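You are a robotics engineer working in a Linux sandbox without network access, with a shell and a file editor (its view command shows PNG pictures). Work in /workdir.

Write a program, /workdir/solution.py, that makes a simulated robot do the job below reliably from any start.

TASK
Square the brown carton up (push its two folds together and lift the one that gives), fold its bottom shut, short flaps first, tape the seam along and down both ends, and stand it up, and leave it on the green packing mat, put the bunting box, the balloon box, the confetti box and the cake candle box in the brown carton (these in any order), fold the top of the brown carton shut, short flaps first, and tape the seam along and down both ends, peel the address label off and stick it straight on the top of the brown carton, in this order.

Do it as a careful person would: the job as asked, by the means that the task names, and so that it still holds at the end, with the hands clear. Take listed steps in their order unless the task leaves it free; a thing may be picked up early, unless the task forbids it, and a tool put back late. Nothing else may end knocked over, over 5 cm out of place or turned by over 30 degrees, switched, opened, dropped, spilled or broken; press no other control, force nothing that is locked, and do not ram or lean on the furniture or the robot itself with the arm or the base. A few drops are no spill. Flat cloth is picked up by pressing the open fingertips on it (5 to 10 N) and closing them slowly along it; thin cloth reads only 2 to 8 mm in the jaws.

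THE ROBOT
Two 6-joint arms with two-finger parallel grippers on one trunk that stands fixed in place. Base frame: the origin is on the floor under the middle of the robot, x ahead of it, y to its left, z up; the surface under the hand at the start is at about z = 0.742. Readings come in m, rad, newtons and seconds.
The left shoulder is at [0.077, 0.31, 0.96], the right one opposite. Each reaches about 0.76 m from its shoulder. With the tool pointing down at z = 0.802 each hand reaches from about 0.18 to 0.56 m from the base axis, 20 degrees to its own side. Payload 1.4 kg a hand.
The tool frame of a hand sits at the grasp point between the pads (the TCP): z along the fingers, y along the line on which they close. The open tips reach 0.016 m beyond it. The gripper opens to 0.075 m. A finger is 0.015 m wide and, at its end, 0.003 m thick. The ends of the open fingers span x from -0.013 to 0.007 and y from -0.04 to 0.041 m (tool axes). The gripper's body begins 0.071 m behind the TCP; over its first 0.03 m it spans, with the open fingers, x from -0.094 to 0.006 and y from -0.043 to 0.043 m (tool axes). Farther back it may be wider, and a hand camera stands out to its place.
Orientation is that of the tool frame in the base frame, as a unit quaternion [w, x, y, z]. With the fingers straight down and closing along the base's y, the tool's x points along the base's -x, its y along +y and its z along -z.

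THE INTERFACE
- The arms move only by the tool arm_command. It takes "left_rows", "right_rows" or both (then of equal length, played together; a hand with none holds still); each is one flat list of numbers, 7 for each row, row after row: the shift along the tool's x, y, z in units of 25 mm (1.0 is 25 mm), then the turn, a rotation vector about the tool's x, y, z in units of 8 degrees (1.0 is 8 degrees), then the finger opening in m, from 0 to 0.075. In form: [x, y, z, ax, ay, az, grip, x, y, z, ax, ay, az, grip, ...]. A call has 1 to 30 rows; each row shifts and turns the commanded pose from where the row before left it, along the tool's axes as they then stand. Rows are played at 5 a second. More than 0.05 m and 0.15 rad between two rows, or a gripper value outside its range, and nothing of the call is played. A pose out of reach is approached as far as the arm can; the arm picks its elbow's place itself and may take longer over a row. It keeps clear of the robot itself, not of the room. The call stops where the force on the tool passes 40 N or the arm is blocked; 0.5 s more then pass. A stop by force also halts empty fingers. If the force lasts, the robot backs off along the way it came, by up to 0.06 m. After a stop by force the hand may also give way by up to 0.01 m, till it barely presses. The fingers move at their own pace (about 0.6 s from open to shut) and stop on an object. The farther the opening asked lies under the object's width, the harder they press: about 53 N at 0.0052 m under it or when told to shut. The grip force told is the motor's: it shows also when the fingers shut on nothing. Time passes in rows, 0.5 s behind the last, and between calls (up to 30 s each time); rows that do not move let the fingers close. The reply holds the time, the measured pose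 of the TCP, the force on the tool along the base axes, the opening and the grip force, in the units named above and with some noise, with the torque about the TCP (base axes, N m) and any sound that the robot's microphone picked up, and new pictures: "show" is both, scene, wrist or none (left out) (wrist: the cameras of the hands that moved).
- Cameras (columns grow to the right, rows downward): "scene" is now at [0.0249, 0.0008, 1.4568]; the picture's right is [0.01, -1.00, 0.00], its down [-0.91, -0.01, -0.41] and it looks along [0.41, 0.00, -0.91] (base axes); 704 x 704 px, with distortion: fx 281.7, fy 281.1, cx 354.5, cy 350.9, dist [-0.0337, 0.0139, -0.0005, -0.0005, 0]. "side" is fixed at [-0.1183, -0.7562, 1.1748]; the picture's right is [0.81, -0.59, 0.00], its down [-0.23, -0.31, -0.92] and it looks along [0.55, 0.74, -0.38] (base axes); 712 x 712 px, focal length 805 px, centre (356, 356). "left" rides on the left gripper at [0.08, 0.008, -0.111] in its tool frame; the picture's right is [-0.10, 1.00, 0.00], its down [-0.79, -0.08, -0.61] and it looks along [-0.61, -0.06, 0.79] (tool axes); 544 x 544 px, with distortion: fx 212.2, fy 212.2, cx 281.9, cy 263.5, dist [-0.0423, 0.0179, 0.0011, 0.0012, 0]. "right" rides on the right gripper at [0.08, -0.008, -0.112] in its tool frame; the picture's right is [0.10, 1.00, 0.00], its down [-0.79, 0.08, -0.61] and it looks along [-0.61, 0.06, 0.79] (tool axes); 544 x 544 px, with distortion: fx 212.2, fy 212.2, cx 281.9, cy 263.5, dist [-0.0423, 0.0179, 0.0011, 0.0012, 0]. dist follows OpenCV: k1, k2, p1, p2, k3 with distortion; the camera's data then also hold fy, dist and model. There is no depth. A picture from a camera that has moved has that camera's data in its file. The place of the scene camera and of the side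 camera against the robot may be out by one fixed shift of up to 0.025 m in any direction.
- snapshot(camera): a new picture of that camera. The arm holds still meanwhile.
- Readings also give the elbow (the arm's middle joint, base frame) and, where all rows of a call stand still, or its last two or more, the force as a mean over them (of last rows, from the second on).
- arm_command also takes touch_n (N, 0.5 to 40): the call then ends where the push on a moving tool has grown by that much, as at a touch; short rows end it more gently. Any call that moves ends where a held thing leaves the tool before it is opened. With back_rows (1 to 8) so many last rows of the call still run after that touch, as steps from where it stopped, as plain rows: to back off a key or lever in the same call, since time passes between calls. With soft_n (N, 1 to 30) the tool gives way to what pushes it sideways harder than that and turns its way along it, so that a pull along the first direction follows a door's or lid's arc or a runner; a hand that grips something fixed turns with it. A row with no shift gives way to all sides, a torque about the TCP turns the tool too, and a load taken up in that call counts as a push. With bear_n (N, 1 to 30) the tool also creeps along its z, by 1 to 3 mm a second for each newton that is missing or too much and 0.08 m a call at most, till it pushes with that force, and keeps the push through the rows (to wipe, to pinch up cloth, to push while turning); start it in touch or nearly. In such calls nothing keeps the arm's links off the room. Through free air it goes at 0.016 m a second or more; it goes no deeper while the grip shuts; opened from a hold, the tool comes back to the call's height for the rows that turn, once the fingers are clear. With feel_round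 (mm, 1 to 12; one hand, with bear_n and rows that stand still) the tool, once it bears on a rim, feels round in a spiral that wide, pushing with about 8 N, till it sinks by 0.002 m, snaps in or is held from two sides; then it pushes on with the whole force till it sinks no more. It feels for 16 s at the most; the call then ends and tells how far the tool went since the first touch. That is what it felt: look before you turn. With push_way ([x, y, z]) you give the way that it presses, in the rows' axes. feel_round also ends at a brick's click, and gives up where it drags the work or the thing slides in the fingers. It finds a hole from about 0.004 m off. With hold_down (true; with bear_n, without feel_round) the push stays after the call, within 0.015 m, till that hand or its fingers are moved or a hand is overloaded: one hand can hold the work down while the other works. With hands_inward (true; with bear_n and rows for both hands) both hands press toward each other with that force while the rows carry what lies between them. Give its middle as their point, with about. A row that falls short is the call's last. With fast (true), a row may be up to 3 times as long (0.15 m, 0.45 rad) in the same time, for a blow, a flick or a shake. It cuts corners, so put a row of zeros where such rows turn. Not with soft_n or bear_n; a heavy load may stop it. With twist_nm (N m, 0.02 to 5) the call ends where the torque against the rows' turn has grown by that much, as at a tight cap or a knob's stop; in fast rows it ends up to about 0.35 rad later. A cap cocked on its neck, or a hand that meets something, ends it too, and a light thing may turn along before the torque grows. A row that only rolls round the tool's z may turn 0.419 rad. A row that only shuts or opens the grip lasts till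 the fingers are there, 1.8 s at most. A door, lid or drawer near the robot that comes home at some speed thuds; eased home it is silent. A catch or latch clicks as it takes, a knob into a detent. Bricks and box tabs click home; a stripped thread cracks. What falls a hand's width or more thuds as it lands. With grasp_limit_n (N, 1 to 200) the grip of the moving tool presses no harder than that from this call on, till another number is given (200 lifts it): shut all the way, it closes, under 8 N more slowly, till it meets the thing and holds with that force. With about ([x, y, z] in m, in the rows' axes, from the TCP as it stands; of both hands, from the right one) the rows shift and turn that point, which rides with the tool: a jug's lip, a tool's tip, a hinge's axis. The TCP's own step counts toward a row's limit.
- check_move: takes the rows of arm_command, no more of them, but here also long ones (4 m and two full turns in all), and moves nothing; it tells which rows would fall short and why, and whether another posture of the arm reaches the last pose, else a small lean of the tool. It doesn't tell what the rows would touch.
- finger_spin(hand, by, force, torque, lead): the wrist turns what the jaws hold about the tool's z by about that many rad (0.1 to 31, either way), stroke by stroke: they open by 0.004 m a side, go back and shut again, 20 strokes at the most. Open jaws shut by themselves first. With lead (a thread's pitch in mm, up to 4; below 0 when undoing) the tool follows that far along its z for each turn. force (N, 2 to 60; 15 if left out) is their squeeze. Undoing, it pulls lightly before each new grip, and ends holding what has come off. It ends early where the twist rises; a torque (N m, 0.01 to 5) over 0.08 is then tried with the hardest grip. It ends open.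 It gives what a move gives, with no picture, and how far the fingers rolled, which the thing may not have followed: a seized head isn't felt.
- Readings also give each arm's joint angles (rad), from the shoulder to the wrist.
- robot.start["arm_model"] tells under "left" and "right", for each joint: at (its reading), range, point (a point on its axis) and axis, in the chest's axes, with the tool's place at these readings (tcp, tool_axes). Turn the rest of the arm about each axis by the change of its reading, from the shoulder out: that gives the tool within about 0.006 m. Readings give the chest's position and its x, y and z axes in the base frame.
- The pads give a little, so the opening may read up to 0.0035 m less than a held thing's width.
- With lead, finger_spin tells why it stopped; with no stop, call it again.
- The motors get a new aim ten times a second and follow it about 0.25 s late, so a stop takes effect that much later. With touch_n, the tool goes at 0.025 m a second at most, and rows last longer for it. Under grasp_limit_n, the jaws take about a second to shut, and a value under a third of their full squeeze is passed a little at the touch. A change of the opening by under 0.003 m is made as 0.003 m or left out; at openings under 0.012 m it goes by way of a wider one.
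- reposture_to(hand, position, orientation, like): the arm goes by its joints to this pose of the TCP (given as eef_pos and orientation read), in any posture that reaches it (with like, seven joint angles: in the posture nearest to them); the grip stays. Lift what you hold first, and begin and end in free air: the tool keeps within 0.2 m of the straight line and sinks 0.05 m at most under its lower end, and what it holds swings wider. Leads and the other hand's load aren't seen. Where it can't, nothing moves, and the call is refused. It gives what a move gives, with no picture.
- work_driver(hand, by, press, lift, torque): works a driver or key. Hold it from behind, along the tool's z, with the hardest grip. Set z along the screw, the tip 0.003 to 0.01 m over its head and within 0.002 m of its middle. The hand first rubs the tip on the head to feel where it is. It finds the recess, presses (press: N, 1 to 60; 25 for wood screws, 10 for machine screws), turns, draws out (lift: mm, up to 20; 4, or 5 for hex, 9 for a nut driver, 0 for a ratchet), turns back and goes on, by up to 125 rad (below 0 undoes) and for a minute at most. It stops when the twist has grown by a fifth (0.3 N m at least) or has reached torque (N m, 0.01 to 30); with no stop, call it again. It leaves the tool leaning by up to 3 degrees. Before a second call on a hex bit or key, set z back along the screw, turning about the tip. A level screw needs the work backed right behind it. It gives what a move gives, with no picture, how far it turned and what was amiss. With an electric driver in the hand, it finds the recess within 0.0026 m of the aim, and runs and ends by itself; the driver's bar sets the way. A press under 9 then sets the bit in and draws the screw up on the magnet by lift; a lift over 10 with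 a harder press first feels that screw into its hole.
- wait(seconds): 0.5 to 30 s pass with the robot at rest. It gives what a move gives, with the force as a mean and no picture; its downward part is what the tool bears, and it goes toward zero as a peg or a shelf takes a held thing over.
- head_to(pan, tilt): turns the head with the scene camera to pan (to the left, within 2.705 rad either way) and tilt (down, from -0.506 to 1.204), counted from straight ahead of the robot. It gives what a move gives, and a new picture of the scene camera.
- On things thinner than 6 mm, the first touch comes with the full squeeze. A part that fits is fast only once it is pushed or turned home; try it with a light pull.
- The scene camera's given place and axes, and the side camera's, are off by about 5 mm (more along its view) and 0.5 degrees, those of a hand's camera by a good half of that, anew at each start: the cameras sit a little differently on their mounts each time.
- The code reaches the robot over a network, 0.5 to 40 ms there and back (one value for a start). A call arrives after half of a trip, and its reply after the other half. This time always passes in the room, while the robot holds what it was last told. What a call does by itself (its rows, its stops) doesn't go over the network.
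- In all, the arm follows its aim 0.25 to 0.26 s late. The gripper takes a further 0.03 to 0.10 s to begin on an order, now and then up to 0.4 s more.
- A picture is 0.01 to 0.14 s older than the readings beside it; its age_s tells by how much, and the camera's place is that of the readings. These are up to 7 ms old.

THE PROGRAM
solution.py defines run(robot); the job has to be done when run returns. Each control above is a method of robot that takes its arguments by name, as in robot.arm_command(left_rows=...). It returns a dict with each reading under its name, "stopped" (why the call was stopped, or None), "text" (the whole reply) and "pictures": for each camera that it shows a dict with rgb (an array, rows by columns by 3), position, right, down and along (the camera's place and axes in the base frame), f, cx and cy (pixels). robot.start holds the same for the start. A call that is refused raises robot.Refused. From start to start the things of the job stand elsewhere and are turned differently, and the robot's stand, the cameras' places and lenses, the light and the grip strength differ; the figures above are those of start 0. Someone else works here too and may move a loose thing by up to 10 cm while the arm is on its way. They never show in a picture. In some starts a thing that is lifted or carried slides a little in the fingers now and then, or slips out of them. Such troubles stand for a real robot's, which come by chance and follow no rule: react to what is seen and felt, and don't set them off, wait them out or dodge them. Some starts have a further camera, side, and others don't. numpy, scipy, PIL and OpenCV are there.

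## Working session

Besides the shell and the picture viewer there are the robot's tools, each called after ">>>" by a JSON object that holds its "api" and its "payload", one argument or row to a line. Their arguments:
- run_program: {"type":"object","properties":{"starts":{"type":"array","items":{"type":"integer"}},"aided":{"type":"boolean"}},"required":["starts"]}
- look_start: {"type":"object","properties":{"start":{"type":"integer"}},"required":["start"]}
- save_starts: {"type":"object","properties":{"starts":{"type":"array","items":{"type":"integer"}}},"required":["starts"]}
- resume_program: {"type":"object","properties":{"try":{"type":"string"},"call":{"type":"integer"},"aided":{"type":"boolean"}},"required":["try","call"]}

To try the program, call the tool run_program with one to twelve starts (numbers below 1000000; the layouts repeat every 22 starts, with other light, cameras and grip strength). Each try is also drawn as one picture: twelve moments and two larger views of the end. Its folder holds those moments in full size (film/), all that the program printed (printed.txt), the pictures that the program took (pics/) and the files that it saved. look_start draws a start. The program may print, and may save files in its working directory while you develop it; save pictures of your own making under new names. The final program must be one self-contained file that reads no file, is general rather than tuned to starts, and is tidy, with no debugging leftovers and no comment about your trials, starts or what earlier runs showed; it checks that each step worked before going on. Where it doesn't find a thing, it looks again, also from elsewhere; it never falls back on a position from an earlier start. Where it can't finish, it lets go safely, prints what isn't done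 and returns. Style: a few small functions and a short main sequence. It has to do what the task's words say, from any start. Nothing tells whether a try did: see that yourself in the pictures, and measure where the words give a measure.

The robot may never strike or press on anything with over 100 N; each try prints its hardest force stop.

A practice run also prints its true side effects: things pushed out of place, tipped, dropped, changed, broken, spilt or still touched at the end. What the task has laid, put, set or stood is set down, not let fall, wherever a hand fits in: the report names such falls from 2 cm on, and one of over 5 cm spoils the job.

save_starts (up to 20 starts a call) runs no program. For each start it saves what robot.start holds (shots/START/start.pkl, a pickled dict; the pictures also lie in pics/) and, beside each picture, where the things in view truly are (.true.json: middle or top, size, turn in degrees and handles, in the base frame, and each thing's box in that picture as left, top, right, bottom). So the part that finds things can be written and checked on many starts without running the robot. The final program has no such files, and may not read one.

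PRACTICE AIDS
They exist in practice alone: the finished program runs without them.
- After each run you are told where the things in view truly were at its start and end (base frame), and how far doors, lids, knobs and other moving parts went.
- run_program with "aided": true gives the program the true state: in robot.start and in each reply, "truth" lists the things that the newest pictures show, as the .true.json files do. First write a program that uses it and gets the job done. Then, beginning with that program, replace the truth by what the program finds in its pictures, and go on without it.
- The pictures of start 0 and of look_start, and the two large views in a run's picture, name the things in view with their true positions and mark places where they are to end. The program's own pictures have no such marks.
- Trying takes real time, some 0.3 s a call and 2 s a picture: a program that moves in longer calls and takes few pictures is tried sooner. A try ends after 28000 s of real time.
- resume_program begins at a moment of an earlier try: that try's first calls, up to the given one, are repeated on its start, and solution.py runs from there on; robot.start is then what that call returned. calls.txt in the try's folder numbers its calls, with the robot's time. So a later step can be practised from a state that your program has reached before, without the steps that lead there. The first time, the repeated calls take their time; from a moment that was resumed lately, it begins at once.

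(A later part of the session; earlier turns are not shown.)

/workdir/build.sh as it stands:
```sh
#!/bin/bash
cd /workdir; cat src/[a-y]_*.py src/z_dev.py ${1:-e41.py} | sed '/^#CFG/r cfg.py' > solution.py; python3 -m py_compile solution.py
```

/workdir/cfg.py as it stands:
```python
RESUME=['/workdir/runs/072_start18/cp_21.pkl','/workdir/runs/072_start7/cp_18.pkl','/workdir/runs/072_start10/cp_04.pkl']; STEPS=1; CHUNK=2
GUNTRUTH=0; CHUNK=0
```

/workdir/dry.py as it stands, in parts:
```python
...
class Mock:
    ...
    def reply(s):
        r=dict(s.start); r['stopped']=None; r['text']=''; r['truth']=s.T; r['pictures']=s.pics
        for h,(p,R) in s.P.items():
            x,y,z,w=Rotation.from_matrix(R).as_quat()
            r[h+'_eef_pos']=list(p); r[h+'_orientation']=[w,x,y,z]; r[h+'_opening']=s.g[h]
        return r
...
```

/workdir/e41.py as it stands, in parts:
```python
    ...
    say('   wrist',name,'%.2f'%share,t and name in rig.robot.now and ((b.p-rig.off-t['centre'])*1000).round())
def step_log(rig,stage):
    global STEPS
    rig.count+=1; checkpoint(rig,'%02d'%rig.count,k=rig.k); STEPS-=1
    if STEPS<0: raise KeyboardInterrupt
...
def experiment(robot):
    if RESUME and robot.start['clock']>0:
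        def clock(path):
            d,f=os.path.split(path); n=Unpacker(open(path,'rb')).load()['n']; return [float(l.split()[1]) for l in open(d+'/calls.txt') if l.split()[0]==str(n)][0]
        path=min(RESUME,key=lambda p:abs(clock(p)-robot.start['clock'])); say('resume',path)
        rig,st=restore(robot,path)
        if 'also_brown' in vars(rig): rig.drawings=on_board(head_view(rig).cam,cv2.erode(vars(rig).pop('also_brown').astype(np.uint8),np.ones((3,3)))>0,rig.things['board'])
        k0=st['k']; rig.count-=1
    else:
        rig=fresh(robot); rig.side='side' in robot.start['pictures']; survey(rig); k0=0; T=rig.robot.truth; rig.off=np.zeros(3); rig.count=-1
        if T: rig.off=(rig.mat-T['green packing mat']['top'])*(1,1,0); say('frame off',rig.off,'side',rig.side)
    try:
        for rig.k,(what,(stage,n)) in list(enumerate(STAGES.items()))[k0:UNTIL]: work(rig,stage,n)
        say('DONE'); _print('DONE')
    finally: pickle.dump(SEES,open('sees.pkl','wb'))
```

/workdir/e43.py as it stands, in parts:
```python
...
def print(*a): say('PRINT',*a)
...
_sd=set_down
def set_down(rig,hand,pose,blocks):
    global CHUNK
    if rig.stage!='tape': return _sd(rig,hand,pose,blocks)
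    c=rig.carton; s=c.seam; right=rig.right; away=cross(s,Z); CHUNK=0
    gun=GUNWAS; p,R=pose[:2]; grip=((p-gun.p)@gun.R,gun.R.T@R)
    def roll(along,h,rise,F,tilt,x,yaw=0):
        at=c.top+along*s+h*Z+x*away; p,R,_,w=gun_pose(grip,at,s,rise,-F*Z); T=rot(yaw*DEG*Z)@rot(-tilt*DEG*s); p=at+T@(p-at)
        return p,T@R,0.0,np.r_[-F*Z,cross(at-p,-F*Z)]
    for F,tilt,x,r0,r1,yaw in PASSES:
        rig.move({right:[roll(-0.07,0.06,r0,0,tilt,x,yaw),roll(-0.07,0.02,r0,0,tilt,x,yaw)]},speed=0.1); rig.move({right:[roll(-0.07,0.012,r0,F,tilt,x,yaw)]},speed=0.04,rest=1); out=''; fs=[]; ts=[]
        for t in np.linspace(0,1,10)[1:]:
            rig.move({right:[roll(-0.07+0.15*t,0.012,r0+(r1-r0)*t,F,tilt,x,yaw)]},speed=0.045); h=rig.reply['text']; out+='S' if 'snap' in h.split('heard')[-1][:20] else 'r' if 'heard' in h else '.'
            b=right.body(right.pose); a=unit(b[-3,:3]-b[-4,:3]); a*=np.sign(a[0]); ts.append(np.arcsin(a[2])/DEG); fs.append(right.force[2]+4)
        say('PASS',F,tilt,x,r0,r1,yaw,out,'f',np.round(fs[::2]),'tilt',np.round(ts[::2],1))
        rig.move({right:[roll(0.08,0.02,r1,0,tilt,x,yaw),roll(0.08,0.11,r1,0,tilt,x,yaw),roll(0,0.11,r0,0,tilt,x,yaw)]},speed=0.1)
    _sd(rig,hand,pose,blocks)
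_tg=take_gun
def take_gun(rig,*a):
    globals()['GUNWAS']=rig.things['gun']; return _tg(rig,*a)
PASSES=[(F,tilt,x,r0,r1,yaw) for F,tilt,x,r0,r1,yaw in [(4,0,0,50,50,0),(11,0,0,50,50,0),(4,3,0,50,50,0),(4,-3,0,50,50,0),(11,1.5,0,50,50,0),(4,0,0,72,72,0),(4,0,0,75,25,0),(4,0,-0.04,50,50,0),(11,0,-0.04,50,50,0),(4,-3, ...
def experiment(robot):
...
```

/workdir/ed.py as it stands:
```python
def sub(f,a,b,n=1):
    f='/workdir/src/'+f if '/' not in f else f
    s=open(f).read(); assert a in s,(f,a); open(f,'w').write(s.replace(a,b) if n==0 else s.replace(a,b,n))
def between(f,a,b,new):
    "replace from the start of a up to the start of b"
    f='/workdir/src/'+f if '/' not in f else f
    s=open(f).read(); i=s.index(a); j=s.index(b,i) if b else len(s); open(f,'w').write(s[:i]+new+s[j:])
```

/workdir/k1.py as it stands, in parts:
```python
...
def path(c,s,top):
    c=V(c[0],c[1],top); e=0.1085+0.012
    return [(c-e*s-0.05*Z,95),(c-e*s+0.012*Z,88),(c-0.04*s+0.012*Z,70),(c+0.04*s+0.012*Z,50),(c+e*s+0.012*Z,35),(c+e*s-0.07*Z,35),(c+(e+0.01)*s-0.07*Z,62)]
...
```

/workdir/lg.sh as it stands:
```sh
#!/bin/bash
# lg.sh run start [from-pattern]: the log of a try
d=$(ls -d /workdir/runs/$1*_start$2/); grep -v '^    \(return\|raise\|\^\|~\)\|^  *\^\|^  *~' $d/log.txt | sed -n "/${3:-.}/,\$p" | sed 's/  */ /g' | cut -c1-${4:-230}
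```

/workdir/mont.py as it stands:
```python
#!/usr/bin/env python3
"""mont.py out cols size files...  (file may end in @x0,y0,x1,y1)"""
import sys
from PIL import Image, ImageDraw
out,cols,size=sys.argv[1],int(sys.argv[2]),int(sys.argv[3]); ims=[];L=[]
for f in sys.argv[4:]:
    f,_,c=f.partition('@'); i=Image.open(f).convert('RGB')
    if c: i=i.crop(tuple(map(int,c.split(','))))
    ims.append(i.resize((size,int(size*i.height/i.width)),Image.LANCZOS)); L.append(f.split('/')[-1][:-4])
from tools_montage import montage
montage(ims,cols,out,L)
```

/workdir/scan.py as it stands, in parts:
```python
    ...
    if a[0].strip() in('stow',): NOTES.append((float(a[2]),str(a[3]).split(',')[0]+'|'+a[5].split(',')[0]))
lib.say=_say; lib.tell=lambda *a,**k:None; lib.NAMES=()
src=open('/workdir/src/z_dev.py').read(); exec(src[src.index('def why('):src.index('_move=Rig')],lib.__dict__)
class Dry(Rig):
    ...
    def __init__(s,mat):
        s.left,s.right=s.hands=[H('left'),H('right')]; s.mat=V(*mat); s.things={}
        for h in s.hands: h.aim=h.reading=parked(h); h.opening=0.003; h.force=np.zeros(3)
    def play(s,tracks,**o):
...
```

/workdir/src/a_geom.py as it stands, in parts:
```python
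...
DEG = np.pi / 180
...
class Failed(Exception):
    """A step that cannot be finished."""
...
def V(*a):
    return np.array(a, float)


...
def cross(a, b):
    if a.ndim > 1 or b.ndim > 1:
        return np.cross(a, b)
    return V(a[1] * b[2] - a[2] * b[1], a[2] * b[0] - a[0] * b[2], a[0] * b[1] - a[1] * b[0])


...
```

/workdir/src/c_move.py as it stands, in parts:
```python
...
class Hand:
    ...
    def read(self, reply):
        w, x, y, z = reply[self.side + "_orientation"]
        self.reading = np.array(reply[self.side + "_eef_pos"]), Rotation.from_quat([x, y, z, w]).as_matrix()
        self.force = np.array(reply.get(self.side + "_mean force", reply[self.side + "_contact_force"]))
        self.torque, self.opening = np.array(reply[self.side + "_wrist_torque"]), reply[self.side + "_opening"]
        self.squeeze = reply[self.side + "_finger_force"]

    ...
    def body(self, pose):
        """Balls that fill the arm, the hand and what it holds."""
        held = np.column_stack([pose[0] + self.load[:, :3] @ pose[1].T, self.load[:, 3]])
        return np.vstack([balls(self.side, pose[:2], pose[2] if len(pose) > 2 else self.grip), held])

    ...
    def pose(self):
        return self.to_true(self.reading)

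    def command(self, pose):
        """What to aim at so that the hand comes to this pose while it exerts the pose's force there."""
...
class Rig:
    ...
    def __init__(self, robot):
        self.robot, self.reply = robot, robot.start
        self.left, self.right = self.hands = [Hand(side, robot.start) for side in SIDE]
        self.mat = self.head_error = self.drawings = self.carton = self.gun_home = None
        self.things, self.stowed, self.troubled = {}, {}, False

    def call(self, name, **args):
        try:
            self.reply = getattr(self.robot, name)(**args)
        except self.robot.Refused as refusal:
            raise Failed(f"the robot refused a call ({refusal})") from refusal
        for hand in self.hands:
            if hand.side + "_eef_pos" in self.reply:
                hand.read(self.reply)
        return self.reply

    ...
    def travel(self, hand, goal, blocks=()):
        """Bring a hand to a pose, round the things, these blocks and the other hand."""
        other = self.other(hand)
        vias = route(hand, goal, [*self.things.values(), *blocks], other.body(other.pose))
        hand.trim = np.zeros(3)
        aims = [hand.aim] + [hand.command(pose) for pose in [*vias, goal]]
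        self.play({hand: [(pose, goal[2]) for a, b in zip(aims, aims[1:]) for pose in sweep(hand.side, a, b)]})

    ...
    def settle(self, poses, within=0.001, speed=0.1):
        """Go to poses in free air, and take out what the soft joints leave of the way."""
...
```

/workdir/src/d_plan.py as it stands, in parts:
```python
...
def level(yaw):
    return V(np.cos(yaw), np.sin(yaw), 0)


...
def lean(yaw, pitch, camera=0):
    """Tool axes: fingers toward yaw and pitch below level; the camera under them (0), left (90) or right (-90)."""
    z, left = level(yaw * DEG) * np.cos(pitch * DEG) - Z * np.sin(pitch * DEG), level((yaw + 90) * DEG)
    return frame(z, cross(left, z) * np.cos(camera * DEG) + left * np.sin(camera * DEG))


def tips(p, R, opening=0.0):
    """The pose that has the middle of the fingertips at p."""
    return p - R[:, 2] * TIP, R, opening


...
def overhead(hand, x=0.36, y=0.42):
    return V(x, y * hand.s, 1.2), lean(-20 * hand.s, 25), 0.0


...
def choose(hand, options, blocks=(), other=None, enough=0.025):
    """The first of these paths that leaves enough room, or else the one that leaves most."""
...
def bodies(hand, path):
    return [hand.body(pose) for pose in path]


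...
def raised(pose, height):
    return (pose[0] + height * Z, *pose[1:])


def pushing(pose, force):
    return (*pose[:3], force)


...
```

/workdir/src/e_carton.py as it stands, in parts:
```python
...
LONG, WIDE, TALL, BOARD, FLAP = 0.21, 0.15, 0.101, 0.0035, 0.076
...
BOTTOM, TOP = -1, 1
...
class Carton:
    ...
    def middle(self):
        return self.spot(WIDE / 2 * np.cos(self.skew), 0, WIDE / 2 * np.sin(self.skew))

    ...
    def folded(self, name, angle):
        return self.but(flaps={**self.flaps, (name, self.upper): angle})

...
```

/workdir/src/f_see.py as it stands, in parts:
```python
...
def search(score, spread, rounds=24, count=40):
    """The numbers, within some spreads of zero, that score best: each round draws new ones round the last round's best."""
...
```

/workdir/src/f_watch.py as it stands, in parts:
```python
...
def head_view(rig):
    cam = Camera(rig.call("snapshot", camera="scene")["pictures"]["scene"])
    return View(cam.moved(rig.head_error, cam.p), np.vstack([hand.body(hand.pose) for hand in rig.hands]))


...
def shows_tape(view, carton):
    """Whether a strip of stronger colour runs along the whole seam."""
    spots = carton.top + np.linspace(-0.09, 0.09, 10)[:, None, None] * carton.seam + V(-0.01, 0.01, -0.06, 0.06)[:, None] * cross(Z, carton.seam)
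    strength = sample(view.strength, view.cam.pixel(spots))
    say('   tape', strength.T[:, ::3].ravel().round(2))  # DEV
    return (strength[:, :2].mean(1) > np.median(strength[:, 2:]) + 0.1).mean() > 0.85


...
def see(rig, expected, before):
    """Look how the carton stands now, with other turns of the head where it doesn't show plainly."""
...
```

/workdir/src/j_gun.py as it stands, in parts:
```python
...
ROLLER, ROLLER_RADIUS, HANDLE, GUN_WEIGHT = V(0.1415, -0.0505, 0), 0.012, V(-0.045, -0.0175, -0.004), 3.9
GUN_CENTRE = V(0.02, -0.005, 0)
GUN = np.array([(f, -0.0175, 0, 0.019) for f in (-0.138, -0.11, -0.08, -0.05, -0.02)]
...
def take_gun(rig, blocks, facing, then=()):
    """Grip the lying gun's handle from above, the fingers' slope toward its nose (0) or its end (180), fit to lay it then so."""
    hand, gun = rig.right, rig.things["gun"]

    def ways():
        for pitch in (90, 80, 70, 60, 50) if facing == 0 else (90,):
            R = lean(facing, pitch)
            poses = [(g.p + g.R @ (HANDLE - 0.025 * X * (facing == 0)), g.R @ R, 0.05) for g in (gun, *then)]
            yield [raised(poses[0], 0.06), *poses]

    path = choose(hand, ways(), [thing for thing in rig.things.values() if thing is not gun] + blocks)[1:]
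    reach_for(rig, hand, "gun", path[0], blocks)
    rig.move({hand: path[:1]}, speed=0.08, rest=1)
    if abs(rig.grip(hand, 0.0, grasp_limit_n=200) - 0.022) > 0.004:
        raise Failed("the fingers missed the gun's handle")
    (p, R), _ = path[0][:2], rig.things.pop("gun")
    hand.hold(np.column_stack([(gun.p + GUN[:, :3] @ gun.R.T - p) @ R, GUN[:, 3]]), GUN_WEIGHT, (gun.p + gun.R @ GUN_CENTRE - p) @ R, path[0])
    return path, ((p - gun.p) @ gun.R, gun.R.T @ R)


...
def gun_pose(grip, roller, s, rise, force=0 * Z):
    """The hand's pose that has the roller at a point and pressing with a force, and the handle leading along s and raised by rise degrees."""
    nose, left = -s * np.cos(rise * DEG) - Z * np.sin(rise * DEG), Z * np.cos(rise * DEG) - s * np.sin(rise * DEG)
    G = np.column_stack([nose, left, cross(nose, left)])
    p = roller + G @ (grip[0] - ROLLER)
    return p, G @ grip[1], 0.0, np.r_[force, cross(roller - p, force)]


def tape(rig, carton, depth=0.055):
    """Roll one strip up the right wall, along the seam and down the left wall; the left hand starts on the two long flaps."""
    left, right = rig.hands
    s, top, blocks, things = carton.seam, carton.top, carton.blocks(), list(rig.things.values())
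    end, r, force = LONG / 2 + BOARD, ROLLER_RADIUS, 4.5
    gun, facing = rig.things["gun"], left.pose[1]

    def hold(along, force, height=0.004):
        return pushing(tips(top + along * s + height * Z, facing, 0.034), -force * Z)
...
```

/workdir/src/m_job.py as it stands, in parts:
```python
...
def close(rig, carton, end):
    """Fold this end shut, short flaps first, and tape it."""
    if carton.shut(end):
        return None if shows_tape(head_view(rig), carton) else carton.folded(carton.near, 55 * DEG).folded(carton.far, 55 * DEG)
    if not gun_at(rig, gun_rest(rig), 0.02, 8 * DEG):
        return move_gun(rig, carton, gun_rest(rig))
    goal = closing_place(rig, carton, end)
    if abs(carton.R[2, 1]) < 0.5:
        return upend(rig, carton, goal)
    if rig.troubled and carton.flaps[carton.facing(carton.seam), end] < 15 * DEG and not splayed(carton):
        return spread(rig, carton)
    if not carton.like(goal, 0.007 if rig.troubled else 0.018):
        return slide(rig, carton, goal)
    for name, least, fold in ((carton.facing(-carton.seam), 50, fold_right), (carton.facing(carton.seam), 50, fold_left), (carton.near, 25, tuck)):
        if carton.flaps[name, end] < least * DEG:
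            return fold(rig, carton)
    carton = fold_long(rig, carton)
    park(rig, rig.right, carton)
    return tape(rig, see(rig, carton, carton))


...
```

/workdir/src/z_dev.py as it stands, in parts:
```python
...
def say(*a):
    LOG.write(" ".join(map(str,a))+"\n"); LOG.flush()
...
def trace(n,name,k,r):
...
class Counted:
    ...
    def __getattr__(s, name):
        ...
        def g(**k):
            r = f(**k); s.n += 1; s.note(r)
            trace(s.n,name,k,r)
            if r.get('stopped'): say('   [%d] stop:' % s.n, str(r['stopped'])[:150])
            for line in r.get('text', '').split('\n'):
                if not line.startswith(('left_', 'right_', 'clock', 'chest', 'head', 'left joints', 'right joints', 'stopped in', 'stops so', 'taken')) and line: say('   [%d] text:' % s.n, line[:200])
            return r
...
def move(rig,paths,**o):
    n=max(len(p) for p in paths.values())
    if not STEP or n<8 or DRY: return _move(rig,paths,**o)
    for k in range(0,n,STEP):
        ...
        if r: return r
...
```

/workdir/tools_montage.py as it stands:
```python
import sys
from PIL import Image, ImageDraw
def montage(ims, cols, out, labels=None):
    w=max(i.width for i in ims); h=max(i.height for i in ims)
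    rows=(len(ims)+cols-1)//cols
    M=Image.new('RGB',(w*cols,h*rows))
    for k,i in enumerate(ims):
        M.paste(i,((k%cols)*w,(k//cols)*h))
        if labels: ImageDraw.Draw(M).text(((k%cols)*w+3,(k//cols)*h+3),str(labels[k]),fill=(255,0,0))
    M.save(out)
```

```bash
cd /workdir && grep "frame off" runs/072_start*/log.txt; python3 - <<'E'
import re,numpy as np
L=open('/workdir/runs/082_start18/trace.txt').read().split('\n'); a=np.radians(16); away=np.array([np.cos(a),np.sin(a)]); mid=np.array([0.404,-0.07])+0.07675*away; out=[]
for l in L:
    m=re.search(r'f \[(.*?)\] o [\d.]+ roller s (\S+) x (\S+) z (\S+)',l)
    if m: last=m.groups(); rip='r' if 'rip' in l else ''
    if 'true gun' in l:
        t=eval(l.split('true gun')[1]); out.append('%s/%s:%.0f,%.0f%s'%(last[1],last[2],(np.array(t['centre'][:2])-mid)@away*1000,(np.array(t['handles'][0][:2])-mid)@away*1000,rip))
print('  '.join(out[:56]))
E
grep -n "take_gun" runs/082_start18/trace.txt | cut -c1-140; grep -B1 -A1 "> tape" runs/082_start18/log.txt | cut -c1-200
```

```text
runs/072_start10/log.txt:frame off [-0.007 -0.002  0.   ] side True
runs/072_start15/log.txt:frame off [-0.003  0.001  0.   ] side True
runs/072_start18/log.txt:frame off [ 0.005 -0.003  0.   ] side True
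runs/072_start7/log.txt:frame off [0.003 0.003 0.   ] side True
-151/0:-6,-6  -146/0:-6,-6  -149/1:-6,-6  -121/-0:-6,-6  -115/-1:-6,-7  -114/-1:-6,-6  -114/-1:-6,-6  -114/-1:-5,-5r  -114/-1:-6,-5  -114/-1:-6,-5r  -114/-2:-7,-6  -90/1:-4,-5  -84/-0:-3,-4  -81/-2:-4,-5  -79/-2:-4,-5r  -77/-1:-4,-4  -75/-4:-6,-5  -74/-4:-6,-6  -74/-4:-5,-6  -69/-4:-5,-3  -63/-3:-4,-1  -54/-4:-4,-2  -44/-4:-5,-2  -30/-5:-4,-1  -17/-5:-3,-0  -12/-3:-3,-0  -9/-3:-3,0r  -6/-3:-4,0  -2/-4:-4,-0  3/-5:-4,0  10/-7:-5,-0  16/-8:-5,0  21/-7:-4,2  30/-8:-5,0  38/-8:-4,1  49/-8:-3,3  59/-7:-3,2  72/-5:-2,2r  84/-3:-1,2  95/-1:0,2r  114/1:-1,-1  124/0:-0,3  118/-2:-1,2  116/-2:-2,1r  116/-2:-2,1r  116/-1:-1,2  116/-1:-1,1r  117/-2:-1,2  120/-5:-1,4  133/-3:-0,5  140/-1:-1,3  141/-1:-2,1  149/1:-0,2  154/1:-1,1  157/2:0,2  159/2:1,2
14:281 654s take_gun/reach_for/travel rows17 | R tip [ 460 -384  807] f [0 0 0] o 0.0497 
15:282 655s take_gun/reach_for/settle rows2 | R tip [ 461 -384  794] f [-1  0  0] o 0.0497 
16:283 0s take_gun/reach_for/look snapshot right 
17:284 657s close/tape/take_gun rows4 | R tip [ 462 -384  751] f [ 0 -1  1] o 0.0497 
18:285 658s tape/take_gun/grip rows2 | R tip [ 463 -385  750] f [0 1 2] o 0.0218 
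     guess d [-1  2  0] yaw -0.3 skew 2.1 flaps [] | fit d [-1  2  0] yaw -0.6 skew 2.1 flaps [] misfit 0.002
> tape
   wrist gun 0.83 False
```

```bash
cd /workdir && P=runs/083_start18/pics; ./mont.py v/a.png 2 560 $(ls $P/*scene.png | tail -1)@300,210,480,350 runs/082_start18/pics/$(ls runs/082_start18/pics | grep scene.png | tail -1)@300,210,480,350
```

```text
(no output)
```

View /workdir/v/a.png

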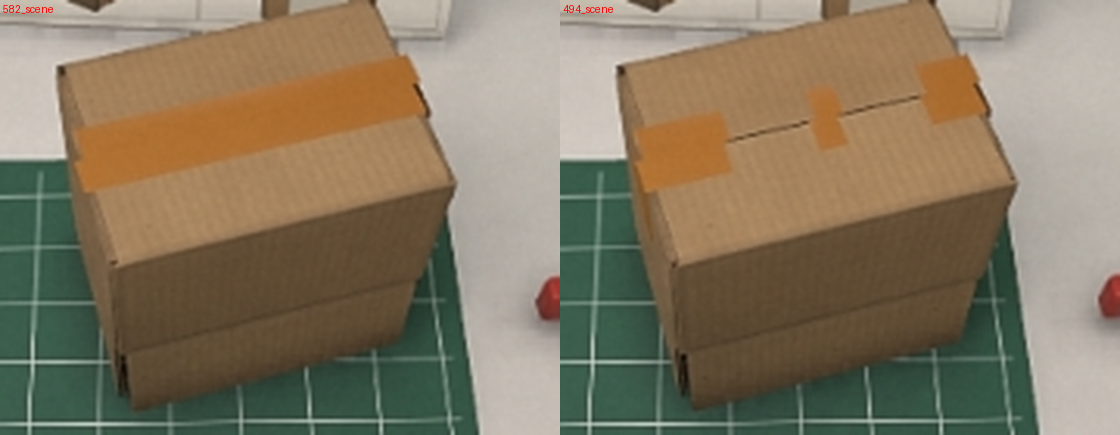

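```bash
cd /workdir && python3 - <<'E'
s=open('/workdir/e43.py').read()
i=s.index("    for F,tilt,x,r0,r1,yaw in PASSES:"); j=s.index("    _sd(rig,hand,pose,blocks)\n_tg")
s=s[:i]+"""    for F,tilt,x,r0,r1,yaw in PASSES:
        rig.move({right:[roll(-0.03,0.03,r0,0,tilt,x,yaw),roll(-0.03,0.014,r0,0,tilt,x,yaw)]},speed=0.1); rig.move({right:[roll(-0.03,0.012,r0,F,tilt,x,yaw),roll(-0.02,0.012,r0,F,tilt,x,yaw)]},speed=0.05); out=''; xs=[]; fs=[]
        for t in (0.005,0.03):
            rig.move({right:[roll(t,0.012,r0,F,tilt,x,yaw)]},speed=0.045); h=rig.reply['text']; out+='S' if 'snap' in h.split('heard')[-1][:20] else 'r' if 'heard' in h else '.'
            b=right.body(right.pose); xs.append((b[-4:-2,:3].mean(0)-c.top)@away*1000); fs.append(right.force[2]+4)
        rig.call('snapshot',camera='scene'); t=rig.robot.now.get('red tape gun'); aw=level(16*DEG)[:2]; mid=V(0.404,-0.07)+0.07675*aw
        say('PASS',F,tilt,x,yaw,out,'f',np.round(fs),'x',np.round(xs,1),t and ('true %.0f %.0f yaw %s tilt %s'%((t['centre'][:2]-mid)@aw*1000,(t['handles'][0][:2]-mid)@aw*1000,t['yaw'],t['tilt'])))
        rig.move({right:[roll(0.03,0.03,r1,0,tilt,x,yaw)]},speed=0.1)
    rig.move({right:[roll(0,0.09,60,0,0,0,0)]},speed=0.1)
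"""+s[j:]
i=s.index("PASSES=["); j=s.index("\n",i)
s=s[:i]+"PASSES=[(6,0,x/1000,50,50,0) for x in (-9,-6,-3,0,4,8,12,15,18,21,25)]+[(F,0,0.005,50,50,0) for F in (2,3,4,14)]+[(6,t,0.005,50,50,y) for t,y in ((5,0),(-5,0),(0,7),(0,-7))]"+s[j:]
open('/workdir/e43.py','w').write(s)
E
./build.sh e43.py
```

```text
(no output)
```

>>> {"api": "resume_program", "payload": {
  "try": "072_start18",
  "call": 267,
  "aided": true
}}

```text
start 18: the program ran to its end; ended at 848 s after 160 calls; force stops 0; side effects: none; picture: runs/084_start18/film.png
truly, at the start (base frame, m): brown carton middle [0.413, -0.004, 0.744], turned -1.0 degrees; green packing mat top [0.435, 0.0, 0.742], turned -90.0 degrees; bunting box middle [0.44, 0.447, 0.755], turned 96.0 degrees; brown carton inside top [0.413, -0.049, 0.82], turned -1.0 degrees; balloon box middle [0.337, -0.312, 0.758], turned 85.0 degrees; confetti box middle [0.334, -0.422, 0.757], turned -65.0 degrees; cake candle box middle [0.357, 0.327, 0.751], turned 117.0 degrees; address label middle [0.569, 0.35, 0.816], turned -94.0 degrees; brown carton left bottom flap middle [0.382, -0.088, 0.75], turned to 0.0 degrees (shut 90.0, open 0.0); brown carton front bottom flap middle [0.412, -0.093, 0.744], turned to 0.0 degrees (shut 90.0, open 0.0); brown carton left wall middle [0.383, -0.004, 0.75], turned to 2.0 degrees (shut 90.0, open 0.0); brown carton left top flap middle [0.384, 0.081, 0.75], turned to 0.0 degrees (shut 90.0, open 0.0); brown carton front top flap middle [0.415, 0.085, 0.744], turned to 0.0 degrees (shut 90.0, open 0.0); brown carton back bottom flap middle [0.562, -0.095, 0.753], turned to 0.0 degrees (shut 90.0, open 0.0); brown carton back wall middle [0.563, -0.006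, 0.753], turned to 178.0 degrees (shut 90.0, open 0.0); red tape gun middle [0.573, -0.387, 0.769], turned 29.0 degrees
truly, at the end (base frame, m): brown carton middle [0.404, -0.07, 0.868], turned -74.0 degrees; bunting box middle [0.44, 0.447, 0.755], turned 96.0 degrees; brown carton inside top [0.478, -0.049, 0.913], turned -74.0 degrees; balloon box middle [0.343, -0.523, 0.758], turned 90.0 degrees; confetti box middle [0.334, -0.422, 0.757], turned -65.0 degrees; cake candle box middle [0.357, 0.327, 0.751], turned 117.0 degrees; address label middle [0.569, 0.35, 0.816], turned -94.0 degrees; red tape gun middle [0.476, -0.425, 0.769], turned -83.0 degrees
truly, parts that move: brown carton left bottom flap turns from 90 (shut) to 0 (open) degrees: 0 at the start, 0 to 90 on the way, 90 at the end; brown carton front bottom flap turns from 90 (shut) to 0 (open) degrees: 0 at the start, 0 to 90.3 on the way, 90.2 at the end; brown carton left wall turns from 90 (shut) to 0 (open) degrees: 2 at the start, 2 to 88 on the way, 87.7 at the end; brown carton left top flap turns from 90 (shut) to 0 (open) degrees: 0 at the start, 0 to 0.6 on the way, 0.5 at the end; brown carton front top flap turns from 90 (shut) to 0 (open) degrees: 0 at the start, -12 to 0 on the way, -4.9 at the end; brown carton back bottom flap turns from 90 (shut) to 0 (open) degrees: 0 at the start, -28.4 to 90.3 on the way, 90.3 at the end; brown carton back wall turns from 90 (shut) to 0 (open) degrees: 178 at the start, 92 to 178 on the way, 92.3 at the end; brown carton right bottom flap turns from 90 (shut) to 0 (open) degrees: 82.9 at the start, 82.9 to 90 on the way, 90 at the end
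```

```bash
cd /workdir; ./lg.sh 084 18 tape 160 | grep -v "text: heard"
```

```text
> tape
 wrist gun 0.83 False
PASS 6 0 -0.009 0 .. f [6. 6.] x [-12.8 -10.8] true -12 -9 yaw -76.0 tilt 89
PASS 6 0 -0.006 0 r. f [6. 5.] x [-6.9 -8.6] true -9 -5 yaw -77.0 tilt 89
PASS 6 0 -0.003 0 rr f [5. 5.] x [-7.1 -5.1] true -6 -3 yaw -77.0 tilt 89
PASS 6 0 0.0 0 rr f [5. 5.] x [-4.9 -3.2] true -3 -1 yaw -77.0 tilt 89
PASS 6 0 0.004 0 rr f [5. 5.] x [1.1 0.2] true -0 3 yaw -77.0 tilt 89
PASS 6 0 0.008 0 rr f [5. 6.] x [4.6 4.2] true 4 7 yaw -77.0 tilt 89
PASS 6 0 0.012 0 rr f [5. 4.] x [9.5 7.5] true 8 11 yaw -77.0 tilt 89
PASS 6 0 0.015 0 rr f [6. 3.] x [11.9 11.5] true 11 13 yaw -76.0 tilt 89
PASS 6 0 0.018 0 rr f [6. 4.] x [14. 14.6] true 14 16 yaw -77.0 tilt 89
PASS 6 0 0.021 0 rr f [6. 4.] x [17.2 16.6] true 16 19 yaw -77.0 tilt 89
PASS 6 0 0.025 0 .r f [4. 5.] x [21.2 19.3] true 19 23 yaw -77.0 tilt 89
PASS 2 0 0.005 0 .. f [1. 0.] x [4.1 4.1] true 2 5 yaw -76.0 tilt 89
PASS 3 0 0.005 0 .. f [2. 1.] x [3.1 2.7] true 1 3 yaw -76.0 tilt 89
PASS 4 0 0.005 0 .r f [2. 2.] x [2.2 1.7] true 1 3 yaw -76.0 tilt 89
PASS 14 0 0.005 0 rr f [14. 12.] x [-3.2 -4.7] true -1 5 yaw -79.0 tilt 88
PASS 6 5 0.005 0 rr f [7. 6.] x [1.6 2.2] true -10 -12 yaw -71.0 tilt 94
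PASS 6 -5 0.005 0 rr f [4. 5.] x [0.5 2. ] true 13 21 yaw -82.0 tilt 84
PASS 6 0 0.005 7 rr f [5. 5.] x [1.4 0. ] true -6 -12 yaw -70.0 tilt 89
PASS 6 0 0.005 -7 rr f [4. 4.] x [-0.3 1.4] true 7 19 yaw -83.0 tilt 89
 refind gun (np.float64(0.6996430744078171), array([ 0.484, -0.428, 0.769])) (np.float64(0.899544747092029), array([ 0.477, -0.427, 0.769]))
[427] C [0.404, -0.07, 0.868] y-74.0 t90
 guess d [-2 1 0] yaw 0.7 skew 0.0 flaps [] | fit d [0 0 0] yaw 0.0 skew 0.0 flaps [] misfit 0.007
== cp 22 call 427
enough
```

```bash
cd /workdir && python3 - <<'E'
from ed import *
between('j_gun.py',"def tape(rig",None,'''def roller_of(hand):
    return hand.body(hand.pose)[-4:-2, :3].mean(0)


def tape(rig, carton, aside, depth=0.055):
    """Roll one strip up the right wall, along the seam and down the left wall, aimed so far aside.

    The left hand starts on the two long flaps. The strip counts as whole if it was heard to unwind on each stretch and not to snap."""
    left, right = rig.hands
    s, away, blocks, things = carton.seam, cross(carton.seam, Z), carton.blocks(), list(rig.things.values())
    top, end, r, sounds = carton.top + aside * away, LONG / 2 + BOARD, ROLLER_RADIUS, []
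    gun, facing = rig.things["gun"], left.pose[1]

    def hold(along, force, height=0.004):
        return pushing(tips(carton.top + along * s + height * Z, facing, 0.034), -force * Z)

    def roll(along, height, rise, onward=0.0, down=0.0):
        return gun_pose(grip, top + along * s + height * Z, s, rise, onward * s - down * Z)

    def stretch(*legs):
        rig.heard.clear()
        for leg in legs:
            rig.move(leg, speed=0.04)
            right.trim = right.trim - 0.8 * away * ((roller_of(right) - top) @ away)
        sounds.append(set(rig.heard))

    def last_wall(rise):
        return [roll(end - 0.012, r, rise, 0, 6), roll(end, r, rise, 0, 4.5), roll(end + 0.011, 0.007, rise, 0, 1.5),
                roll(end + r + 0.002, -0.008, rise), roll(end + r, -0.015, rise, -5.5), roll(end + r, -depth - 0.005, rise, -5.5)]

    rig.move({left: [hold(0.08, 9), hold(0, 9), hold(0, 20)]}, speed=0.06)
    lying, grip = take_gun(rig, blocks, 180)
    rig.move({right: [raised(lying[0], 0.1)[:2]]}, speed=0.1)
    ready = roll(-end - 0.04, -depth, 90)
    rig.travel(right, ready[:3], blocks)
    rig.settle({right: ready}, within=0.002)
    gun_log(rig, carton, aside)  # DEV
    rig.move({right: [roll(-end - r, -depth, 95), roll(-end - r, -depth, 95, 5.5)]}, speed=0.04, rest=2)
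    stretch({right: [roll(-end - r, 0, 90, 5.5), roll(-end - 0.008, 0.009, 88, 3, 1), roll(0.014 - end, r, 84, 1.3, 2.5), roll(0.026 - end, r, 80, 0.8, 5.5)]})
    if roller_of(right)[2] < top[2]:
        raise Failed("the roller didn't get over the edge")
    stretch({right: [roll(-0.065, r, 75, 0, 7)]}, {right: [roll(-0.035, r, 70, 0, 7)], left: [hold(0.055, 9)]},
            {right: [roll(0, r, 70, 0, 7)], left: [hold(0.095, 9)]})
    gun_log(rig, carton, aside)  # DEV
    rig.move({left: [hold(0.1, 0, 0.01), hold(0.2, 0)]}, speed=0.1)
    rig.travel(left, overhead(left), blocks)
    finish = choose(right, [last_wall(rise) for rise in (22, 27, 32)], things, enough=0.02)
    stretch({right: [roll(0.03, r, 55, 0, 6.5)]}, {right: [roll(0.062, r, 40, 0, 6.5)]}, {right: finish[:1]})
    gun_log(rig, carton, aside)  # DEV
    spots = [carton.top + along * s - 0.055 * away + 0.003 * Z for along in (0, -0.03)]
    presses = [tips(spot, lean(yaw, pitch)) for spot, pitch, yaw in product(spots, (45, 55, 35), (-30, -15, -45))]
    above, press, firmly = choose(left, [[raised(press, 0.04), press, pushing(press, -18 * Z)] for press in presses], (),
                                  [np.vstack(bodies(right, finish + [right.command(pose) for pose in finish]))])
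    rig.travel(left, above, blocks)
    rig.move({left: [press, firmly]}, speed=0.06, rest=1)
    stretch({right: finish[1:-1]})
    stretch({right: finish[-1:]})
    rig.whole_strip = "snap" not in set.union(*sounds) and all("rip" in heard for heard in sounds[:3] + sounds[4:])
    say('   strip', rig.whole_strip, sounds, 'last z %.0f' % ((roller_of(right) - top)[2] * 1000))  # DEV
    rig.move({right: [roll(end + r + 0.02, -depth, 27)]}, speed=0.04)
    rig.move({left: [press, above]}, speed=0.1)
    rig.travel(left, overhead(left), blocks)
    rig.move({right: [roll(end + 0.045, -depth - 0.005, 52), roll(end + 0.05, 0.07, 55), roll(0, 0.07, 65)]}, speed=0.1)
    set_down(rig, right, lying[0], blocks)
    rig.things["gun"] = gun
    return carton
''')
sub('j_gun.py','''    (p, R), _ = path[0][:2], rig.things.pop("gun")
''','''    p, R = V(*path[0][0][:2], hand.pose[0][2]), path[0][1]
    del rig.things["gun"]
''')
sub('c_move.py',"self.things, self.stowed, self.troubled = {}, {}, False","self.things, self.stowed, self.heard, self.strips = {}, {}, set(), {BOTTOM: 0, TOP: 0}\n        self.troubled = self.whole_strip = False")
sub('c_move.py',"""        for hand in self.hands:
            if hand.side + "_eef_pos" in self.reply:""","""        self.heard.update(re.findall(r"\\w+", " ".join(re.findall(r"heard:(.*)", self.reply.get("text", "")))))
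        for hand in self.hands:
            if hand.side + "_eef_pos" in self.reply:""")
sub('m_job.py',"""        return None if shows_tape(head_view(rig), carton) else carton.folded(carton.near, 55 * DEG).folded(carton.far, 55 * DEG)
""","""        if (rig.whole_strip or rig.strips[end] >= len(AIMS)) and shows_tape(head_view(rig), carton):
            return None
        return carton.folded(carton.near, 55 * DEG).folded(carton.far, 55 * DEG)
""")
sub('m_job.py',"""    return tape(rig, see(rig, carton, carton))
""","""    rig.strips[end], rig.whole_strip = rig.strips[end] + 1, False
    return tape(rig, see(rig, carton, carton), AIMS[(rig.strips[end] - 1) % len(AIMS)])
""")
sub('j_gun.py',"GUN_CENTRE = V(0.02, -0.005, 0)","GUN_CENTRE, AIMS = V(0.02, -0.005, 0), (0.003, 0.01, -0.005)")
sub('/workdir/e41.py',"def step_log(","""def gun_log(rig,c,aside):
    if not rig.robot.truth: return
    rig.call('snapshot',camera='scene'); T=dict(rig.robot.now)
    if rig.side: rig.call('snapshot',camera='side'); T.update(rig.robot.now)
    t=T.get('red tape gun'); k=rig.robot.truth['brown carton']
    if not t: return
    aw=level(k['yaw']*DEG+np.pi/2)[:2]; aw*=np.sign(aw[0]); mid=V(*k['centre'][:2]); mid=mid+0.07675*aw*np.sign((c.middle[:2]-mid)@aw)
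    a,b=(t['centre'][:2]-mid)@aw,(t['handles'][0][:2]-mid)@aw; x=(roller_of(rig.right)-c.top)@cross(c.seam,Z)
    say('   gun: aim %.0f read %.0f true centre %.0f handle %.0f roller~%.0f f %.0f'%(aside*1000,x*1000,a*1000,b*1000,(a+1.4*(a-b))*1000,rig.right.force[2]+4))
def step_log(""")
sub('/workdir/e41.py',"        if 'also_brown'","        vars(rig).setdefault('heard',set()); vars(rig).setdefault('strips',{BOTTOM:0,TOP:0}); vars(rig).setdefault('whole_strip',True)\n        if 'also_brown'")
sub('z_dev.py',"if not line.startswith(('left_',","if not line.startswith(('heard: rip','left_',")
sub('/workdir/scan.py',"s.things={}\n","s.things={}; s.heard=set(); s.strips={BOTTOM:3,TOP:3}; s.whole_strip=True\n")
sub('/workdir/scan.py',"lib.NAMES=()","lib.gun_log=lib.tell; lib.NAMES=()")
E
echo "" > cfg.py; ./build.sh; python3 k18.py 7 4 18; ./dry.py 7 -a | tail -3
```

```text
7 [0.435 0.05 ] 3s 2; 5; 6; 2; 5; 5; 1; 1
4 [0.585 0.1  ] 3s 4; 5; 6; 2; 5; 5; 1; 1
18 [0.435 0.   ] 3s 1; 6; 6; 2; 5; 5; 1; 1
Failed: too many tries
```

```bash
cd /workdir; cat cfg.py; wc -l src/*.py e41.py solution.py; ls runs | tail -5; nproc; free -g
```

```text
   164 src/a_geom.py
   125 src/b_cam.py
   233 src/c_move.py
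   174 src/d_plan.py
    95 src/e_carton.py
   216 src/f_see.py
   177 src/f_watch.py
    55 src/g_handle.py
   135 src/h_square.py
   147 src/i_flaps.py
   123 src/j_gun.py
   113 src/k_boxes.py
    82 src/l_label.py
   175 src/m_job.py
   165 src/z_dev.py
    55 e41.py
  2235 solution.py
  4469 total
080_start18
081_start18
082_start18
083_start18
084_start18
2
               total        used        free      shared  buff/cache   available
Mem:               3           0           3           0           0           3
Swap:              0           0           0
```

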